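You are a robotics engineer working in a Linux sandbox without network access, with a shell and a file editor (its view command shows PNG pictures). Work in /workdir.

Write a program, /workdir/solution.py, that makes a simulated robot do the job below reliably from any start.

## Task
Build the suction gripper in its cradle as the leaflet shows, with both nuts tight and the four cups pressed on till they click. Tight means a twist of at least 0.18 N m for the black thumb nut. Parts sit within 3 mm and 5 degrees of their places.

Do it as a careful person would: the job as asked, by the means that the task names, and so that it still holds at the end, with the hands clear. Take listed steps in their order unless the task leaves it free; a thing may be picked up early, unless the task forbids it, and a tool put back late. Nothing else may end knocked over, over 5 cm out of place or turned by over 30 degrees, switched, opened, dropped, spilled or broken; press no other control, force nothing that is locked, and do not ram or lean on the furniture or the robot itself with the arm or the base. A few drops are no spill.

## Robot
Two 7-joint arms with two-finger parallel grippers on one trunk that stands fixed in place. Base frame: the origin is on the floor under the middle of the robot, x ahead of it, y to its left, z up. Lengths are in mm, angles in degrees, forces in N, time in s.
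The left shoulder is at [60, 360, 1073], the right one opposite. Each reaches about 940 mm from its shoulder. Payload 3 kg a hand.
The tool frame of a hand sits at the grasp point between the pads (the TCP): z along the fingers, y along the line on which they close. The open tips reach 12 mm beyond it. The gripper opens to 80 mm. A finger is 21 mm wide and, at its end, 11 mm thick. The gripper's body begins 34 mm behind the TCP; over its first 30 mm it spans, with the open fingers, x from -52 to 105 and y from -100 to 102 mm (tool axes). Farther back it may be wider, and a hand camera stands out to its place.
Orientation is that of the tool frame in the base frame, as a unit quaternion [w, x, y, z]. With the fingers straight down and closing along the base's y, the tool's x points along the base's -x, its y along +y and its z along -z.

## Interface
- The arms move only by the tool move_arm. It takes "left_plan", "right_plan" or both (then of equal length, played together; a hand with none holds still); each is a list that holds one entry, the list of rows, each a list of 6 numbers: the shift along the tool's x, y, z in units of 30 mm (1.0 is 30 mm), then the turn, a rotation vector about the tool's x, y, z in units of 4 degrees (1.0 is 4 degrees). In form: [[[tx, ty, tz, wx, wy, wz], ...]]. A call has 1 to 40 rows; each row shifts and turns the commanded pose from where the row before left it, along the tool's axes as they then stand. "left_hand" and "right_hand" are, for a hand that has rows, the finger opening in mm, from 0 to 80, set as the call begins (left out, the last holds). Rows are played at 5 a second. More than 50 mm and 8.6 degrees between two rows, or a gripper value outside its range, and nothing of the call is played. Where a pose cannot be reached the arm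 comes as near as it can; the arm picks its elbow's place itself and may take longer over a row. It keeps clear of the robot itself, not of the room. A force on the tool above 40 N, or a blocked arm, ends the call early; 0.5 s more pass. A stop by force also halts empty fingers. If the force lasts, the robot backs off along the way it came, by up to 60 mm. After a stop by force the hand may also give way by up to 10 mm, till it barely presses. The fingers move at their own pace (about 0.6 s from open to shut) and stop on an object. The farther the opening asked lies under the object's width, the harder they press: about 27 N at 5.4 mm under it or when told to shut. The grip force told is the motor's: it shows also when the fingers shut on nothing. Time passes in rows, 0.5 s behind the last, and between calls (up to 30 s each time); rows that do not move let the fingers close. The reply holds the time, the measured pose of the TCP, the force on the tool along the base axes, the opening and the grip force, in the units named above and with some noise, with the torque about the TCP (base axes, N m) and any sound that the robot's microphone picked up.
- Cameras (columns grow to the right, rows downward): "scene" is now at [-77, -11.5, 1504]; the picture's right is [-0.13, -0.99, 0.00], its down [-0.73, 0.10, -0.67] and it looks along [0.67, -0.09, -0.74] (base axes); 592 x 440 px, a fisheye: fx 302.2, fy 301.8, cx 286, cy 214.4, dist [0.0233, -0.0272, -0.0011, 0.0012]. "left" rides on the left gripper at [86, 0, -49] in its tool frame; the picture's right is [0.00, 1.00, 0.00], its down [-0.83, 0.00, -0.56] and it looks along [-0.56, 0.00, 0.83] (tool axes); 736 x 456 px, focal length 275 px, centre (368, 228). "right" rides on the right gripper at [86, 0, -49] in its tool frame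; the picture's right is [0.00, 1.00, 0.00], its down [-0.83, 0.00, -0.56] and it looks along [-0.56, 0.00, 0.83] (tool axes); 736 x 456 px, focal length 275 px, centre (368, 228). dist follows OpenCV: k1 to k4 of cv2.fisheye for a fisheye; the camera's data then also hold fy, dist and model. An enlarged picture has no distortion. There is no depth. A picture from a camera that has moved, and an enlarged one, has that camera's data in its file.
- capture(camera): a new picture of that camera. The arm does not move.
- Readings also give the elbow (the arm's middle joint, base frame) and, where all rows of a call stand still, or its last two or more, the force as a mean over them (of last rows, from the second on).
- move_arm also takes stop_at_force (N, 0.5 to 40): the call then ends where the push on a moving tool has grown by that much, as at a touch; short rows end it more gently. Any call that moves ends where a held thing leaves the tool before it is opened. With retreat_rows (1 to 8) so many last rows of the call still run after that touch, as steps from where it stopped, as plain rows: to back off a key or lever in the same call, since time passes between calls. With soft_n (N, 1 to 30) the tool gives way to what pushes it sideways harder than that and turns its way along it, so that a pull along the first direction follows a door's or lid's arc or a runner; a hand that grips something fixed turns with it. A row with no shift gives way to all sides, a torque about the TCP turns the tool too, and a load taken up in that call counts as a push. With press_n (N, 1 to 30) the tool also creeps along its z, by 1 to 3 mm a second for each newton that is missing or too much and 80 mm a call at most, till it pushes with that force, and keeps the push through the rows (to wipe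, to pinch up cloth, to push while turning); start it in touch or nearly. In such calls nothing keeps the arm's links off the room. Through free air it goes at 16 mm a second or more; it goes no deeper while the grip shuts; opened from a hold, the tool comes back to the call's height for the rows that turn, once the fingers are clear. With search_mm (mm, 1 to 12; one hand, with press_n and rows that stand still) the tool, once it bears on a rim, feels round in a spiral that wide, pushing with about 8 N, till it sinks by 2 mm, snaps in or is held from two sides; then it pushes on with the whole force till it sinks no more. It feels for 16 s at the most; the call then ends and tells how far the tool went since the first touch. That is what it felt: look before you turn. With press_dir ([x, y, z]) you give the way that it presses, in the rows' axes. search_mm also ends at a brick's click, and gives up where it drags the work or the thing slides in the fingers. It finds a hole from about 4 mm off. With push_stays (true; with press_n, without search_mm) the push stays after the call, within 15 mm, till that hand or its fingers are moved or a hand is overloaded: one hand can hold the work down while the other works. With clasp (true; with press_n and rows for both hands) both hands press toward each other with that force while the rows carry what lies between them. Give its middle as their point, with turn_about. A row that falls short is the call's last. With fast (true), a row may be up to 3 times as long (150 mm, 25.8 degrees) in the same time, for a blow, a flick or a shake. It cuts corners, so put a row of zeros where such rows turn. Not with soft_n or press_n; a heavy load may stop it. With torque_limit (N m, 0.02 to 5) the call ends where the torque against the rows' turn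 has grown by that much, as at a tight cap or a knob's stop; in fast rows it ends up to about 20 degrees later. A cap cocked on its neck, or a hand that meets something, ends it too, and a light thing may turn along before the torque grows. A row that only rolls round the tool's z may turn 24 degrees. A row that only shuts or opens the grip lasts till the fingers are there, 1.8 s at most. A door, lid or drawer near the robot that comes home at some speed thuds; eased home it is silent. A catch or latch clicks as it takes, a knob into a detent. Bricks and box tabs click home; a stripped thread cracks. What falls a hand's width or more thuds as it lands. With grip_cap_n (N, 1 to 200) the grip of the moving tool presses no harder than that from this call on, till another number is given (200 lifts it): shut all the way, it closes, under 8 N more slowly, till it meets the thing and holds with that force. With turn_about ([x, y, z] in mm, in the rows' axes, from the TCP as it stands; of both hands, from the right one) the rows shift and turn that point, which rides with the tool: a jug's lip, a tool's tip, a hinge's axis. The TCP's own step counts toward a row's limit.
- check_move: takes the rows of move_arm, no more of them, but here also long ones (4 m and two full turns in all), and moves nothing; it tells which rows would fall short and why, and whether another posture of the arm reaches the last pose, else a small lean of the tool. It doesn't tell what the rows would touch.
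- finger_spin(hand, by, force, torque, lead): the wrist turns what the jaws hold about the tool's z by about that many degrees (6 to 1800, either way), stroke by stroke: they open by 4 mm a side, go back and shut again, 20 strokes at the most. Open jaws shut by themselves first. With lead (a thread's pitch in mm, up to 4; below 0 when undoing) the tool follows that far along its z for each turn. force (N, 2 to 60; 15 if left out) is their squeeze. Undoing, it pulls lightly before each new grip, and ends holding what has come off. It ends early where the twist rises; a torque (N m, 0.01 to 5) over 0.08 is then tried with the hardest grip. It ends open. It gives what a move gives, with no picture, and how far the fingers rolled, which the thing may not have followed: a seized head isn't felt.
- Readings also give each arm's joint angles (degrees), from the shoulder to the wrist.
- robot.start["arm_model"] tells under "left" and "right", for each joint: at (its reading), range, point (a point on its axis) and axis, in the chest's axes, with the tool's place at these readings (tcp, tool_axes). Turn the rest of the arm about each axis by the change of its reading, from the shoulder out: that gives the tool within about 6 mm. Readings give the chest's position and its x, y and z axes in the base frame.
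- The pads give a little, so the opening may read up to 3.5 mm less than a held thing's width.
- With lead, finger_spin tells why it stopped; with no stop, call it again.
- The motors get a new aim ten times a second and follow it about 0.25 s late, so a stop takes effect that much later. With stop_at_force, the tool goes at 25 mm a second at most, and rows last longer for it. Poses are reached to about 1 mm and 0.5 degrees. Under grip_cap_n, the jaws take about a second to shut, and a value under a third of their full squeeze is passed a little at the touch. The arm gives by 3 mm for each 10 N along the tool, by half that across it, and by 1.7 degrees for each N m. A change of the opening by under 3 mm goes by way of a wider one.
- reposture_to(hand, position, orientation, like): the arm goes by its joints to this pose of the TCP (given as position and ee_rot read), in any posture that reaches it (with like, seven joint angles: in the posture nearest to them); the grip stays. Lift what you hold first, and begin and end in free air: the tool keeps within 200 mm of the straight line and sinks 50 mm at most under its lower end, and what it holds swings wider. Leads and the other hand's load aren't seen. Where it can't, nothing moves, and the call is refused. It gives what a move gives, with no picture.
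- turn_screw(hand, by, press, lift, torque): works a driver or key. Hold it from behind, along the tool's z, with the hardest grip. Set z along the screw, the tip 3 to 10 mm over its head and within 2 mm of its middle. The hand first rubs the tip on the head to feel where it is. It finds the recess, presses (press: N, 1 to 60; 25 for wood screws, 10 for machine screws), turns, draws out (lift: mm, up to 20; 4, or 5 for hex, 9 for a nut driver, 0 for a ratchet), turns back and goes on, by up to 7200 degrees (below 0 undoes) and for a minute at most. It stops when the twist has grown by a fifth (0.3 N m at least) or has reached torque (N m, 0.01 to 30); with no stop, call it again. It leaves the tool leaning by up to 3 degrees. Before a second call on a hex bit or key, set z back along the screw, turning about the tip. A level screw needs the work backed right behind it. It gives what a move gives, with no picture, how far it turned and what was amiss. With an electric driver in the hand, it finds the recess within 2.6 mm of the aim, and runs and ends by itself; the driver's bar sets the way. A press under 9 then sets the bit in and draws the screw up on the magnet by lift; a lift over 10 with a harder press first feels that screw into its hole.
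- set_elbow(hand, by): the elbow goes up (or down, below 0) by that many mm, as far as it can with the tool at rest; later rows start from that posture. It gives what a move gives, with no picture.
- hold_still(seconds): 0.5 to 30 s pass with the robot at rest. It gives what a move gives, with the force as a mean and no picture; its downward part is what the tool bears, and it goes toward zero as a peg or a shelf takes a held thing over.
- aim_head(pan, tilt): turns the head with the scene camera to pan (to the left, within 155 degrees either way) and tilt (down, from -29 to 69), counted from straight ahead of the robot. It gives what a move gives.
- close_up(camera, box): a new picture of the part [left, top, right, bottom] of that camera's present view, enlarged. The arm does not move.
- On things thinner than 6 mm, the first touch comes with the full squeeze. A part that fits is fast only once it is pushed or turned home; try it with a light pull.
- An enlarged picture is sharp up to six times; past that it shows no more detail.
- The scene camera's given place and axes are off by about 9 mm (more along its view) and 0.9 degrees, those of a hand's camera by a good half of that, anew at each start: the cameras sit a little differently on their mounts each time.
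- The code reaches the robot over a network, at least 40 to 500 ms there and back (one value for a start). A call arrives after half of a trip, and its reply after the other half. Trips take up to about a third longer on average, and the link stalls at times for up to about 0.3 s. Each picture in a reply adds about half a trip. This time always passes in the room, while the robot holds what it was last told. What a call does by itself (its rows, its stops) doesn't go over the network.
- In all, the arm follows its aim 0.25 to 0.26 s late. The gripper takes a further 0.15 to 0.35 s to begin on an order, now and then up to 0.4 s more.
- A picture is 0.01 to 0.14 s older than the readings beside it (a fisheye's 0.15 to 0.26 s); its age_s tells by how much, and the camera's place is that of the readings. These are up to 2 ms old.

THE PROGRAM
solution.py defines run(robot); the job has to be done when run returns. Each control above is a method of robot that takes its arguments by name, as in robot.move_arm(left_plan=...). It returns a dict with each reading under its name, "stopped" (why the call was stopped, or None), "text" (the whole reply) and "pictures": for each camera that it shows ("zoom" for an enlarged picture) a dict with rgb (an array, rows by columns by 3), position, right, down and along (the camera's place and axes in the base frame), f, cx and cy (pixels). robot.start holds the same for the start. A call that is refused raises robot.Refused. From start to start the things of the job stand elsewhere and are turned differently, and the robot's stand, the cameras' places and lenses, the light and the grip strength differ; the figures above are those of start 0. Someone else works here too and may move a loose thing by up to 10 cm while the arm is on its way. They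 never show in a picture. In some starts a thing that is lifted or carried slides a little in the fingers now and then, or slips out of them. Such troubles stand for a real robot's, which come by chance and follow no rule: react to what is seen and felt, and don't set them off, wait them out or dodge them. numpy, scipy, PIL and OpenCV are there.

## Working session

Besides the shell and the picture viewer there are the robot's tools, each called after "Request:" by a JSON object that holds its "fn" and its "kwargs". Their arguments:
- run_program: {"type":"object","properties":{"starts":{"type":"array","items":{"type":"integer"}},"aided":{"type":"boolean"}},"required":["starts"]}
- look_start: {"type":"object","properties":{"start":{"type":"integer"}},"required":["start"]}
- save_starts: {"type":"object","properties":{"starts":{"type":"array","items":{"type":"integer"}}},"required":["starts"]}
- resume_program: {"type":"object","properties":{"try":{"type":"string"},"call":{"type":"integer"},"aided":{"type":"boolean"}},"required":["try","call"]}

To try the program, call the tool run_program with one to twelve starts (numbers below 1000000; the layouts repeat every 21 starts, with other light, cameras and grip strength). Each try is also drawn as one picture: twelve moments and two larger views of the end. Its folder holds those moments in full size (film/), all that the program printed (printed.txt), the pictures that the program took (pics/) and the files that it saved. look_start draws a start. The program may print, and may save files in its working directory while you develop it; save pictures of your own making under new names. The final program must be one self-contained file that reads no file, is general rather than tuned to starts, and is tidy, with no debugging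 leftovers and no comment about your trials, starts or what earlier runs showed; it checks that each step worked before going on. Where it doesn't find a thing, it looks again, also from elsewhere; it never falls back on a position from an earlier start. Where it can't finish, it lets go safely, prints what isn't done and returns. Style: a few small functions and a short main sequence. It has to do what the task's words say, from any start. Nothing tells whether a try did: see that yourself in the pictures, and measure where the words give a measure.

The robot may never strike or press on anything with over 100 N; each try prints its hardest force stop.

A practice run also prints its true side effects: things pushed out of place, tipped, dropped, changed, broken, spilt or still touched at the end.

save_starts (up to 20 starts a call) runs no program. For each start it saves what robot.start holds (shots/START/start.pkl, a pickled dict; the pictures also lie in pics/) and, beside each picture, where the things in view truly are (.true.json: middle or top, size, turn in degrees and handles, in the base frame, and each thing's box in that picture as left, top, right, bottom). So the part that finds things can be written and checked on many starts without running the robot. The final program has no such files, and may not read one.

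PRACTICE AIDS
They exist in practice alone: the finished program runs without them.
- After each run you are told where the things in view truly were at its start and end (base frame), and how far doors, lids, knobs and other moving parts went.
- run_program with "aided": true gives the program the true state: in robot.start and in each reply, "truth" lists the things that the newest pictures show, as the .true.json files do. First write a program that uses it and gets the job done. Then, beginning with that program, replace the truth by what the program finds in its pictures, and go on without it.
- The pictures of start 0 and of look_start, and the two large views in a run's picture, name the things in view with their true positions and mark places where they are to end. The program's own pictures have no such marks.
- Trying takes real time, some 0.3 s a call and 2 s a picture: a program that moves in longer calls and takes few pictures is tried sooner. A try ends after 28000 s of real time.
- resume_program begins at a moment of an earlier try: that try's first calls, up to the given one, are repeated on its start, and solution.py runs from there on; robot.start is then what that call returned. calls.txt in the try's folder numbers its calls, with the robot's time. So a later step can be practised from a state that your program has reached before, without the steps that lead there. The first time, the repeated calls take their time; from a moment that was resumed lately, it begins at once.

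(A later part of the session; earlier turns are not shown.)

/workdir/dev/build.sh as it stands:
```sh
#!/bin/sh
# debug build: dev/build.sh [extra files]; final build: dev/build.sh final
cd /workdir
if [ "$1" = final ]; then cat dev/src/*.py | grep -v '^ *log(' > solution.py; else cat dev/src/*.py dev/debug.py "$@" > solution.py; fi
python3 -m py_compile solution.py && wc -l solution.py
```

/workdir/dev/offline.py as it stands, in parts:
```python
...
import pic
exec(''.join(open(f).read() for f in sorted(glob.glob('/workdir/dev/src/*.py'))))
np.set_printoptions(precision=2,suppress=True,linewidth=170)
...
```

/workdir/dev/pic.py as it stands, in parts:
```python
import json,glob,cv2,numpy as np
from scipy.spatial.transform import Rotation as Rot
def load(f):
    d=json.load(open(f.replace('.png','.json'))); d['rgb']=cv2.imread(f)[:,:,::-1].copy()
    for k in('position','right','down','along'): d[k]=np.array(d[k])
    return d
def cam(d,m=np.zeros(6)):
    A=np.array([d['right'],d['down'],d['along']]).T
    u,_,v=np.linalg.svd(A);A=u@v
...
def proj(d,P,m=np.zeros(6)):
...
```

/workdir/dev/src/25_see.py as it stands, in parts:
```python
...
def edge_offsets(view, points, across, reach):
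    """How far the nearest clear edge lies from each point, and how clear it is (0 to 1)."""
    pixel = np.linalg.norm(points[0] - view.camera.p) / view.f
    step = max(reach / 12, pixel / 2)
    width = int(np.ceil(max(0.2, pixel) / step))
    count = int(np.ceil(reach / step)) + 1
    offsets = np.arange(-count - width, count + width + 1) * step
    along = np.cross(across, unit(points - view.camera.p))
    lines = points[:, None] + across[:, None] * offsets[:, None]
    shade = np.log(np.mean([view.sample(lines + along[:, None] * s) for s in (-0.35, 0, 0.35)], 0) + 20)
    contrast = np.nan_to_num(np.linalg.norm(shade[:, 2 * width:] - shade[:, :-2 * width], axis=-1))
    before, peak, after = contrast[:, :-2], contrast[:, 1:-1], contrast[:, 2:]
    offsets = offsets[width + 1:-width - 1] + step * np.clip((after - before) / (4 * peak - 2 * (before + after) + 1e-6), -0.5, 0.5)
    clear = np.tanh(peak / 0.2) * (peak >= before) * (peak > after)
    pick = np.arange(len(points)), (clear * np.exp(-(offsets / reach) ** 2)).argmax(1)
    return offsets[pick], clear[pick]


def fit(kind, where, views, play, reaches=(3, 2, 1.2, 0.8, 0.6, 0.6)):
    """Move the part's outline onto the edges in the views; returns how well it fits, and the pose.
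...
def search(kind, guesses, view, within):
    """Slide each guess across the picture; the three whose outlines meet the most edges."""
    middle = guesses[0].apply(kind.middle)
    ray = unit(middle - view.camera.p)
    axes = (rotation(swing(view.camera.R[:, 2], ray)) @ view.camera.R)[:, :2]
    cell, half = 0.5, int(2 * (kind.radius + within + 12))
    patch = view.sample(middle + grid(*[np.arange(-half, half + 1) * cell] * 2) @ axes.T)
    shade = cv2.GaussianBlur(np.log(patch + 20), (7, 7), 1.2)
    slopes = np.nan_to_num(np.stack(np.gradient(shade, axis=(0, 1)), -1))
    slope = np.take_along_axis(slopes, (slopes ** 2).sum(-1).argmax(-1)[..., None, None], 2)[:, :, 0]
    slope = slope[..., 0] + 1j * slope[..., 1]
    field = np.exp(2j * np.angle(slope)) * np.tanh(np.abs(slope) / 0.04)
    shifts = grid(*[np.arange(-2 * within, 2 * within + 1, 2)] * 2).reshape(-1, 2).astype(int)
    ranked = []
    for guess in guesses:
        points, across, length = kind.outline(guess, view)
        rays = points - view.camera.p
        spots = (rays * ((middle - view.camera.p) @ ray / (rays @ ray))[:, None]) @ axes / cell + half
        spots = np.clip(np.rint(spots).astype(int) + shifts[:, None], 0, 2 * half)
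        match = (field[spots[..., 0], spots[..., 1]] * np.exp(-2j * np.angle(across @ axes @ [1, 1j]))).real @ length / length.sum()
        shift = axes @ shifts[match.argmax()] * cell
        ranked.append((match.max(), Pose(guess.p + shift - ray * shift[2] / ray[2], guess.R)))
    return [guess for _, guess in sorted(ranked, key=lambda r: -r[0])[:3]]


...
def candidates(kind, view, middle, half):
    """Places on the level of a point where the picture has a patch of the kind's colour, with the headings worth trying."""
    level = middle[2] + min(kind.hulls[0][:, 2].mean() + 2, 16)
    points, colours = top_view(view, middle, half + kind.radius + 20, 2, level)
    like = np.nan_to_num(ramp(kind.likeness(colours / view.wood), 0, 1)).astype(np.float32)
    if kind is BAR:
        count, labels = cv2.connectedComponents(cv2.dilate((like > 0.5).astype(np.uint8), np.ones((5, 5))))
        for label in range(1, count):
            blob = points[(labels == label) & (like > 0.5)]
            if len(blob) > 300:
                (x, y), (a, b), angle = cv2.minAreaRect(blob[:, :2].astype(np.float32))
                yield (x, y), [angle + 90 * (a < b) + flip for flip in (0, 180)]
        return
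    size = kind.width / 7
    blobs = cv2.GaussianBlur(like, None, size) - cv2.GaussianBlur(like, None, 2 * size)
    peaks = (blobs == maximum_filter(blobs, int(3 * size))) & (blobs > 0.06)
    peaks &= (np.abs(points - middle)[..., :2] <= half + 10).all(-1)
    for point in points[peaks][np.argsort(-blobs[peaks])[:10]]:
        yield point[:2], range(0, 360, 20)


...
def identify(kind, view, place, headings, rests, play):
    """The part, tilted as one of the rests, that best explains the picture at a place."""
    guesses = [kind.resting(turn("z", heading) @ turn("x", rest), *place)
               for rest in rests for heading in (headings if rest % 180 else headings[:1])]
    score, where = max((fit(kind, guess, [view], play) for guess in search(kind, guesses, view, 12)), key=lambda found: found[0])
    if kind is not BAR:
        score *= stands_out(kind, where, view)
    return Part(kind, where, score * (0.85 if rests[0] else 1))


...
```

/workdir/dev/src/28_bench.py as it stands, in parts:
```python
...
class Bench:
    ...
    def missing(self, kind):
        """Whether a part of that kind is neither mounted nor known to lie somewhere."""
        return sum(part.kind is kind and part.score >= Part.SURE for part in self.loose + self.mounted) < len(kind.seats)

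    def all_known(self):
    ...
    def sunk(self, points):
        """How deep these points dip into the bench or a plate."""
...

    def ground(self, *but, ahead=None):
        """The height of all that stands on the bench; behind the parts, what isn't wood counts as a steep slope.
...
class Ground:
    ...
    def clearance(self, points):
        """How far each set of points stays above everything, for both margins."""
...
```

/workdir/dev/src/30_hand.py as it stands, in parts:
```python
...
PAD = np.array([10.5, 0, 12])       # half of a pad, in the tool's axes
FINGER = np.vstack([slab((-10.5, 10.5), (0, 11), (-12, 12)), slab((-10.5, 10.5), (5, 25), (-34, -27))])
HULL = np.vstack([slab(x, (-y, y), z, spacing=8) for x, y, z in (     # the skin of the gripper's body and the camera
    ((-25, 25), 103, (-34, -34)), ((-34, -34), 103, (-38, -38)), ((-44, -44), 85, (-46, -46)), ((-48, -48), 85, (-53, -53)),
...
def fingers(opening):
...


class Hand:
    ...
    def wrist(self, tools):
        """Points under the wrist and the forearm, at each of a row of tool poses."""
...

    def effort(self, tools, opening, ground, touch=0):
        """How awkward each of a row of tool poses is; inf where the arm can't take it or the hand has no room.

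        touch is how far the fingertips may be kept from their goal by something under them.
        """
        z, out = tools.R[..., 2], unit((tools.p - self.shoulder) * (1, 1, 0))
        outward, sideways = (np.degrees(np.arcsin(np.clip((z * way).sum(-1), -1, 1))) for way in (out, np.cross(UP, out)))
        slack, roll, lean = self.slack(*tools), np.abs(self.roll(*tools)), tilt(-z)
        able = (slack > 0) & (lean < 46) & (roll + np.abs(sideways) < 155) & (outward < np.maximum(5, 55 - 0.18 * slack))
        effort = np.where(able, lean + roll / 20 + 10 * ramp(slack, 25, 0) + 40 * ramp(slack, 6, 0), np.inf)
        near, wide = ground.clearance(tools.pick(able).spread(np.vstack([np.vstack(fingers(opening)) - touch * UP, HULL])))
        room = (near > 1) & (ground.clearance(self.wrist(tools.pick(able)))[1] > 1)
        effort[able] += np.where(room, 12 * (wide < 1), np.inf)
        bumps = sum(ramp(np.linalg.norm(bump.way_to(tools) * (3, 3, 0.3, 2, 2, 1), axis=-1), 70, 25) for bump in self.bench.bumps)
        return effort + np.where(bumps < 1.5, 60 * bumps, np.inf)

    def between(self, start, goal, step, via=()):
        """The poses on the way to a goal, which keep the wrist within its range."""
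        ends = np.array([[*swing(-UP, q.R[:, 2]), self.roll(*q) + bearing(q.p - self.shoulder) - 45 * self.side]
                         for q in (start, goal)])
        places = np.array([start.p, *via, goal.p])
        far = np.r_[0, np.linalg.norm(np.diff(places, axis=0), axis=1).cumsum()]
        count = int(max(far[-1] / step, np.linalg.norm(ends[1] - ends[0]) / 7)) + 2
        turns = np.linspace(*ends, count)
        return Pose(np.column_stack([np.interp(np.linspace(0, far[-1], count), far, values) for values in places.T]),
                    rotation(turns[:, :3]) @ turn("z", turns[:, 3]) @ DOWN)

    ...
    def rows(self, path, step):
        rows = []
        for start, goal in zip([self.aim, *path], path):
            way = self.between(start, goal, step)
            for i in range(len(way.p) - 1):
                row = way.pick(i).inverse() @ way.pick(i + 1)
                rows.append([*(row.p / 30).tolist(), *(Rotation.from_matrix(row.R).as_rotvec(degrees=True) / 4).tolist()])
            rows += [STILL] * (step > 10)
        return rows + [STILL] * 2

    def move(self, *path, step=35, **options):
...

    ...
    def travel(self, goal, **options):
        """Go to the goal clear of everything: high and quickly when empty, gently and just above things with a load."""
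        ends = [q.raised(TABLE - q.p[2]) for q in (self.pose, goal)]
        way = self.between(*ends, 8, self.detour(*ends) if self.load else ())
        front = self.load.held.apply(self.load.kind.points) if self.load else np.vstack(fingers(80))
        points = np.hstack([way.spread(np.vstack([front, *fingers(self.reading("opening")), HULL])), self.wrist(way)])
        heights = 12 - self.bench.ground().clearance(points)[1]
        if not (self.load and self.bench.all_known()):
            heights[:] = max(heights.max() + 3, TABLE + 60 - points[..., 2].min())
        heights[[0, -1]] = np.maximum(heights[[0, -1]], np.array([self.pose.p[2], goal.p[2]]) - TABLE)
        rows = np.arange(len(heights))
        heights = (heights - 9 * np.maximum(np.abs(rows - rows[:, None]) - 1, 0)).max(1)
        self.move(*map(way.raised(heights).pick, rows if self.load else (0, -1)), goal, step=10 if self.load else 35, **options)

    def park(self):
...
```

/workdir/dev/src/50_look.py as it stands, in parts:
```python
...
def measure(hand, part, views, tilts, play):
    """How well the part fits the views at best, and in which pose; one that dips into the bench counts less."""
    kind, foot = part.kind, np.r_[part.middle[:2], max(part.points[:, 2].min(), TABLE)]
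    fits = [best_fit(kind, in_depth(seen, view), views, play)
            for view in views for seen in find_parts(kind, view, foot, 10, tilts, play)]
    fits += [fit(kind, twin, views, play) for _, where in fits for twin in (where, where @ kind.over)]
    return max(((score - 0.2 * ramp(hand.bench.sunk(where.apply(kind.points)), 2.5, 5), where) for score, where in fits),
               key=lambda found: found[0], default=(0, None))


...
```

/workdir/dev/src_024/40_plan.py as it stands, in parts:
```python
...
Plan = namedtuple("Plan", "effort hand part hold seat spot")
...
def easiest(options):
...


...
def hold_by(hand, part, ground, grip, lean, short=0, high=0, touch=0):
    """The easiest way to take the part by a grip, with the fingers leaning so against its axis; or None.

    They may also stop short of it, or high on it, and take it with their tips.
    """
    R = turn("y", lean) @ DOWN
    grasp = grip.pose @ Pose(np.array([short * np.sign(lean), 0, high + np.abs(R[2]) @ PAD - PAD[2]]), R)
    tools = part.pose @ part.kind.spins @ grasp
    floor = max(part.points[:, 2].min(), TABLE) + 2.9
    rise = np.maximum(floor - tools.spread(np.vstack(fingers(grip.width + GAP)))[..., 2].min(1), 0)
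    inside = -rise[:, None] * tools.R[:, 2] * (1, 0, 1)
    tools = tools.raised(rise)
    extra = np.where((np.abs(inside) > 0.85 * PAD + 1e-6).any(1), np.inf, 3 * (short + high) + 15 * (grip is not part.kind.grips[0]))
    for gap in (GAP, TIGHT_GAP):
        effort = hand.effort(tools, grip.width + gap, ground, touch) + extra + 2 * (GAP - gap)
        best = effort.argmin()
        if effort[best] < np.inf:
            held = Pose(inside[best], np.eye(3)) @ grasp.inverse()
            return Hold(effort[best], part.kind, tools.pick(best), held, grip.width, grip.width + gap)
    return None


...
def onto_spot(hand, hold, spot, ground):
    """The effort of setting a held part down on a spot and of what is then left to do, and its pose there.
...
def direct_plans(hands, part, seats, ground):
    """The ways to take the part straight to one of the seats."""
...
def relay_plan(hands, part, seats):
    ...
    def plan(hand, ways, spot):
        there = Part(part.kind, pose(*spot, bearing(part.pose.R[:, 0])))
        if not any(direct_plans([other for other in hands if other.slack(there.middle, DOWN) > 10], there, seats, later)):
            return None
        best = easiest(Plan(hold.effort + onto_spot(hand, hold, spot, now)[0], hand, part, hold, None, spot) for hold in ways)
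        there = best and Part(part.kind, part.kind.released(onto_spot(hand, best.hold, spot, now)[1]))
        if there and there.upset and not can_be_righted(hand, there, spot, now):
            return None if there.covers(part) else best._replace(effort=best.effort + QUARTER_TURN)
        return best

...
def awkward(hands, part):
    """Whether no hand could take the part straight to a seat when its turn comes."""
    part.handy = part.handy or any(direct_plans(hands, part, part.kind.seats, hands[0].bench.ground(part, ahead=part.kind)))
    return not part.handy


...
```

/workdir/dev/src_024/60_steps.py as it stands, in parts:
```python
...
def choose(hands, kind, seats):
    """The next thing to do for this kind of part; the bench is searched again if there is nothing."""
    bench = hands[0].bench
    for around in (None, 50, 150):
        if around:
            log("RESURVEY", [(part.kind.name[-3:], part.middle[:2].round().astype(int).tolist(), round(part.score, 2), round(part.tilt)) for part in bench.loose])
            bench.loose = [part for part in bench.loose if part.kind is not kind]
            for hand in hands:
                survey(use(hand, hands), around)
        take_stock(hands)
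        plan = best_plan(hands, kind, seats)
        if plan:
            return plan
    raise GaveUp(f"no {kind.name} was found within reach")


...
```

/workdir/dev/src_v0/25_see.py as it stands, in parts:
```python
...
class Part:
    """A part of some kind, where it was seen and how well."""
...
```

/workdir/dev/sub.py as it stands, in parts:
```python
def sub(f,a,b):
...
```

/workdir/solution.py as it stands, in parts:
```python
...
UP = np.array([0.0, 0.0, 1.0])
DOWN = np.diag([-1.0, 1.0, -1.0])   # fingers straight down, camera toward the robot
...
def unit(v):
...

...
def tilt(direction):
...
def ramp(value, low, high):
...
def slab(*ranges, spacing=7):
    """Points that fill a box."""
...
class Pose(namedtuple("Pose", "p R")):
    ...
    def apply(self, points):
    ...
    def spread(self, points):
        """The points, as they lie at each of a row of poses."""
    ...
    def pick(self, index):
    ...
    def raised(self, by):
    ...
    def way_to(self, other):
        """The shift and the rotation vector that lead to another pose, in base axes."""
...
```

```bash
cd /workdir && cp -r dev/src dev/src_025b && python3 - <<'E'
exec(open('dev/sub.py').read())
sub('25_see.py','''    offsets = offsets[width + 1:-width - 1] + step * np.clip((after - before) / (4 * peak - 2 * (before + after) + 1e-6), -0.5, 0.5)
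''','''    summit = np.clip((after - before) / (4 * peak - 2 * (before + after) + 1e-6), -0.5, 0.5)
    offsets = offsets[width + 1:-width - 1] + step * summit
''')
sub('25_see.py','''        match = (field[spots[..., 0], spots[..., 1]] * np.exp(-2j * np.angle(across @ axes @ [1, 1j]))).real @ length / length.sum()
''','''        wanted = np.exp(-2j * np.angle(across @ axes @ [1, 1j]))
        match = (field[spots[..., 0], spots[..., 1]] * wanted).real @ length / length.sum()
''')
sub('25_see.py','''    """Places on the level of a point where the picture has a patch of the kind's colour, with the headings worth trying."""''',
'''    """Places on a point's level where the picture has a patch of the kind's colour, with the headings to try."""''')
sub('25_see.py','''    score, where = max((fit(kind, guess, [view], play) for guess in search(kind, guesses, view, 12)), key=lambda found: found[0])
''','''    fits = [fit(kind, guess, [view], play) for guess in search(kind, guesses, view, 12)]
    score, where = max(fits, key=lambda found: found[0])
''')
sub('28_bench.py','''        return sum(part.kind is kind and part.score >= Part.SURE for part in self.loose + self.mounted) < len(kind.seats)
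''','''        known = sum(part.kind is kind and part.score >= Part.SURE for part in self.loose + self.mounted)
        return known < len(kind.seats)
''')
between('30_hand.py','HULL = np.vstack','DOME =','''# The skin of the gripper's body and of the camera.
HULL = np.vstack([slab(x, (-y, y), z, spacing=8) for x, y, z in (
    ((-25, 25), 103, (-34, -34)), ((-34, -34), 103, (-38, -38)), ((33, 33), 103, (-45, -45)),
    ((-44, -44), 85, (-46, -46)), ((-48, -48), 85, (-53, -53)), ((44, 44), 85, (-53, -53)),
    ((-51, -51), 85, (-100, -60)), ((51, 51), 85, (-100, -60)),
    ((-53, -39), 17, (-55, -41)), ((70, 100), 17, (-48, -48)), ((108, 116), 17, (-74, -66)))]
    + [slab((-40, 40), (y, y), (-110, -46), spacing=8) for y in (-102, 102)])
''')
between('30_hand.py','    def effort(self','    def between(','''    def strain(self, tools):
        """How awkward each of a row of tool poses is for the arm; inf where it can't take it."""
        z, out = tools.R[..., 2], unit((tools.p - self.shoulder) * (1, 1, 0))
        outward, sideways = np.degrees(np.arcsin(np.clip((z * [out, np.cross(UP, out)]).sum(-1), -1, 1)))
        slack, roll, lean = self.slack(*tools), np.abs(self.roll(*tools)), tilt(-z)
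        able = (slack > 0) & (lean < 46) & (roll + np.abs(sideways) < 155)
        able &= outward < np.maximum(5, 55 - 0.18 * slack)
        return np.where(able, lean + roll / 20 + 10 * ramp(slack, 25, 0) + 40 * ramp(slack, 6, 0), np.inf)

    def effort(self, tools, opening, ground, touch=0):
        """The strain, and more where the hand has little room or has met something before; inf where it has none.

        touch is how far the fingertips may be kept from their goal by something under them.
        """
        effort = self.strain(tools)
        able = effort < np.inf
        skin = np.vstack([np.vstack(fingers(opening)) - touch * UP, HULL])
        near, wide = ground.clearance(tools.pick(able).spread(skin))
        room = (near > 1) & (ground.clearance(self.wrist(tools.pick(able)))[1] > 1)
        effort[able] += np.where(room, 12 * (wide < 1), np.inf)
        bumps = sum(ramp(np.linalg.norm(bump.way_to(tools) * (3, 3, 0.3, 2, 2, 1), axis=-1), 70, 25)
                    for bump in self.bench.bumps)
        return effort + np.where(bumps < 1.5, 60 * bumps, np.inf)

''')
sub('30_hand.py','''                rows.append([*(row.p / 30).tolist(), *(Rotation.from_matrix(row.R).as_rotvec(degrees=True) / 4).tolist()])
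''','''                rows.append(np.r_[row.p / 30, Rotation.from_matrix(row.R).as_rotvec(degrees=True) / 4].tolist())
''')
sub('30_hand.py','''        self.move(*map(way.raised(heights).pick, rows if self.load else (0, -1)), goal, step=10 if self.load else 35, **options)
''','''        stops, step = (rows, 10) if self.load else ((0, -1), 35)
        self.move(*map(way.raised(heights).pick, stops), goal, step=step, **options)
''')
sub('40_plan.py','''    extra = np.where((np.abs(inside) > 0.85 * PAD + 1e-6).any(1), np.inf, 3 * (short + high) + 15 * (grip is not part.kind.grips[0]))
''','''    off_pads = (np.abs(inside) > 0.85 * PAD + 1e-6).any(1)
    extra = np.where(off_pads, np.inf, 3 * (short + high) + 15 * (grip is not part.kind.grips[0]))
''')
sub('40_plan.py','''        if not any(direct_plans([other for other in hands if other.slack(there.middle, DOWN) > 10], there, seats, later)):
''','''        near = [other for other in hands if other.slack(there.middle, DOWN) > 10]
        if not any(direct_plans(near, there, seats, later)):
''')
sub('40_plan.py','''        best = easiest(Plan(hold.effort + onto_spot(hand, hold, spot, now)[0], hand, part, hold, None, spot) for hold in ways)
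''','''        best = easiest(Plan(hold.effort + onto_spot(hand, hold, spot, now)[0], hand, part, hold, None, spot)
                       for hold in ways)
''')
sub('40_plan.py','''    part.handy = part.handy or any(direct_plans(hands, part, part.kind.seats, hands[0].bench.ground(part, ahead=part.kind)))
''','''    if not part.handy:
        part.handy = any(direct_plans(hands, part, part.kind.seats, hands[0].bench.ground(part, ahead=part.kind)))
''')
sub('50_look.py','''    return max(((score - 0.2 * ramp(hand.bench.sunk(where.apply(kind.points)), 2.5, 5), where) for score, where in fits),
               key=lambda found: found[0], default=(0, None))
''','''    fits = [(score - 0.2 * ramp(hand.bench.sunk(where.apply(kind.points)), 2.5, 5), where) for score, where in fits]
    return max(fits, key=lambda found: found[0], default=(0, None))
''')
sub('60_steps.py','for around in (None, 50, 150):','for around in (None, 50, 150, 100):')
E
dev/build.sh final; awk 'length>120' solution.py; cat dev/plantest.py | head -40
```

```text
1420 solution.py
exec(open('/workdir/dev/offline.py').read())
class Rob: pass
def layout(s):
    T={}
    for f in glob.glob(f'/workdir/shots/{s}/pics/*.true.json'):
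        for t in json.load(open(f))['things']: T[(t['name'],tuple(t['centre']))]=t
    return list(T.values())
def setup(s,lying=None):
    r=Rob(); r.start=pickle.load(open(f'/workdir/shots/{s}/start.pkl','rb'))
    T=layout(s); b=Bench()
    beam=[t for t in T if 'beam' in t['name']]
    c=beam[0]['centre'] if beam else {0:(714,-129),18:(749,47)}[s]
    b.cradle=pose(c[0],c[1],TABLE)
    l=b.cradle.inverse().apply(b.SPOTS); x,y=l[...,0],l[...,1]
    b.bare=(b.SPOTS[...,0]>520)&(abs(y)<650)&(x<450)&~((abs(x)<88)&(abs(y)<119))&~((x>260)&(abs(y)<220))&~((abs(x-85)<52)&(abs(y-260)<52))&~((abs(x-72)<64)&(abs(y+285)<64))
    for t in T:
        n=t['name'].split()[-1]
        if n in KN:
            k=KN[n]; tl=t['tilt'] if t['tilt']>15 else 0
            R=turn('z',t['yaw']+90*(k is BAR) if lying is None or not tl else lying)@turn('x',tl)
            b.loose.append(Part(k,k.resting(R,*t['centre'][:2],748 if t['foot_top_z'][0]>745 else 740)))
    hands=[Hand(r,b,n) for n in('left','right')]
    for h in hands: h.cradle=b.cradle
    return b,hands
def lean(R): return tilt(-R[:,2])
def sim(s,lying=None,shake=None):
    b,hands=setup(s,lying); out=[]; t0=time.time()
    import os
    f=f'/tmp/bench_017_start{s}.pkl'
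    if os.path.exists(f): b.bare=pickle.load(open(f,'rb'))[2]
    if shake: shake(b)
    for k in KINDS:
        seats=list(k.seats); n=0
        while seats and n<12:
            n+=1
            p=best_plan(hands,k,seats)
            if not p: out.append(f'NOPLAN {k.name} {[((q.middle-b.cradle.p).round(),round(q.tilt)) for q in b.loose if q.kind is k]}'); break
            g=b.ground(p.part); b.loose.remove(p.part); c=p.part.kind.name.split()[-1][0]+p.hand.name[0].upper()+'%.0f'%lean(p.hold.tool.R)+'!'*(p.hold.opening<p.hold.width+GAP)
            if p.seat:
                seats.remove(p.seat); b.mounted.append(Part(k,b.cradle@pose(*p.seat))); out.append(c)
```

```bash
cd /workdir && export OMP_NUM_THREADS=1 && sed 's|dev/src/|dev/src_025b/|' dev/offline.py > /tmp/offline_old.py && sed 's|/workdir/dev/offline.py|/tmp/offline_old.py|' dev/plantest.py > /tmp/plantest_old.py && (python3 dev/plantest.py 0 3 6 7 12 19 > /tmp/p_new.txt & python3 /tmp/plantest_old.py 0 3 6 7 12 19 > /tmp/p_old.txt; wait); cat /tmp/p_new.txt /tmp/p_old.txt | cut -c1-230; dev/build.sh; cat dev/sum.sh
```

```text
0 17s [sR30w16 s9 844,-15>30/0 @660,88] [cR25w38 s189 709,-336>0/90 @756,-536] [cR40w38 s52 756,-536>30/0 @732,-536] bR0 bL0 nL0 nR0 sR0 sL0 sR0 sR0 cR0 cR0 cR0 cR20
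3 17s [bL10w8 s9 885,334>10/0 @780,400] [sR30w16 s151 605,93>45/15 @564,88] [cR30w38 s18 903,-218>30/0 @780,-392] bL0 bR0 nR0 nL0 sR0 sL0 sL0 sL20 cL0 cR0 cR0 cR20
6 23s [sL10w16 s13 847,167>10/90 @708,352] [sL0w16 s141 677,146>0/0 @612,64] [sL30w16 s132 708,352>45/165 @684,376] [sL0w16 s167 684,376>0/180 @684,352] [sL0w16 s168 684,352>0/180 @684,352] [sL0w16 s168 684,352>0/180 @684,352] [sL
7 18s [sL30w16 s7 875,71>30/0 @780,304] [cR40w38 s11 921,-493>40/0 @756,-536] [cR20w38 s41 860,-410>0/90 @708,-656] [cR30w38 s58 708,-656>40/0 @684,-704] bL0 bR10 nL0 nR0 sR0 sL10 sL10 [sL20w16 s13 827,43>20/0 @588,64] sR0 cR0 cR0
12 15s [bR0w8 s131 741,-113>0/0 @756,-344] [cR40w38 s10 931,-205>40/0 @708,-416] [cR30w38 s18 883,-122>30/0 @660,-80] bL0 bR0 nL0 nR0 sL0 sL0 sL0 sR20 cR0 cL0 cR10 [cR0w38 s144 708,-416>0/0 @588,-128] cL0
19 13s [bL0w8 s119 790,277>0/0 @756,496] [cR10w38 s12 789,-32>10/0 @636,-104] [cR0w38 s138 612,-4>0/0 @564,88] [cR40w38 s7 901,-120>40/0 @804,-344] bL0 bR0 nL0 nR0 sL0 sL0 sL0 sL10 cR0 cL0 cL0 cR10
0 16s [sR30w16 s9 844,-15>30/0 @660,88] [cR25w38 s189 709,-336>0/90 @756,-536] [cR40w38 s52 756,-536>30/0 @732,-536] bR0 bL0 nL0 nR0 sR0 sL0 sR0 sR0 cR0 cR0 cR0 cR20
3 17s [bL10w8 s9 885,334>10/0 @780,400] [sR30w16 s151 605,93>45/15 @564,88] [cR30w38 s18 903,-218>30/0 @780,-392] bL0 bR0 nR0 nL0 sR0 sL0 sL0 sL20 cL0 cR0 cR0 cR20
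6 23s [sL10w16 s13 847,167>10/90 @708,352] [sL0w16 s141 677,146>0/0 @612,64] [sL30w16 s132 708,352>45/165 @684,376] [sL0w16 s167 684,376>0/180 @684,352] [sL0w16 s168 684,352>0/180 @684,352] [sL0w16 s168 684,352>0/180 @684,352] [sL
7 17s [sL30w16 s7 875,71>30/0 @780,304] [cR40w38 s11 921,-493>40/0 @756,-536] [cR20w38 s41 860,-410>0/90 @708,-656] [cR30w38 s58 708,-656>40/0 @684,-704] bL0 bR10 nL0 nR0 sR0 sL10 sL10 [sL20w16 s13 827,43>20/0 @588,64] sR0 cR0 cR0
12 14s [bR0w8 s131 741,-113>0/0 @756,-344] [cR40w38 s10 931,-205>40/0 @708,-416] [cR30w38 s18 883,-122>30/0 @660,-80] bL0 bR0 nL0 nR0 sL0 sL0 sL0 sR20 cR0 cL0 cR10 [cR0w38 s144 708,-416>0/0 @588,-128] cL0
19 13s [bL0w8 s119 790,277>0/0 @756,496] [cR10w38 s12 789,-32>10/0 @636,-104] [cR0w38 s138 612,-4>0/0 @564,88] [cR40w38 s7 901,-120>40/0 @804,-344] bL0 bR0 nL0 nR0 sL0 sL0 sL0 sL10 cR0 cL0 cL0 cR10
1515 solution.py
#!/bin/sh
# dev/sum.sh 022 : troubles and outcome per start
for d in /workdir/runs/$1_*; do echo "== ${d##*/}"; sed 's/ c[0-9]* \(p[0-9]*\) \[w[0-9]* r[0-9]* u[0-9]*\]/ \1/' $d/log.txt | grep "Trying\|left the tool\|RESURV\|finished\|built\|Error\|bump\|CHAOS\|pushed" | grep -v "left the fingers" | sed 's/; the commanded.*//; s/Trying again: //' | cut -c1-${2:-110}; done
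```

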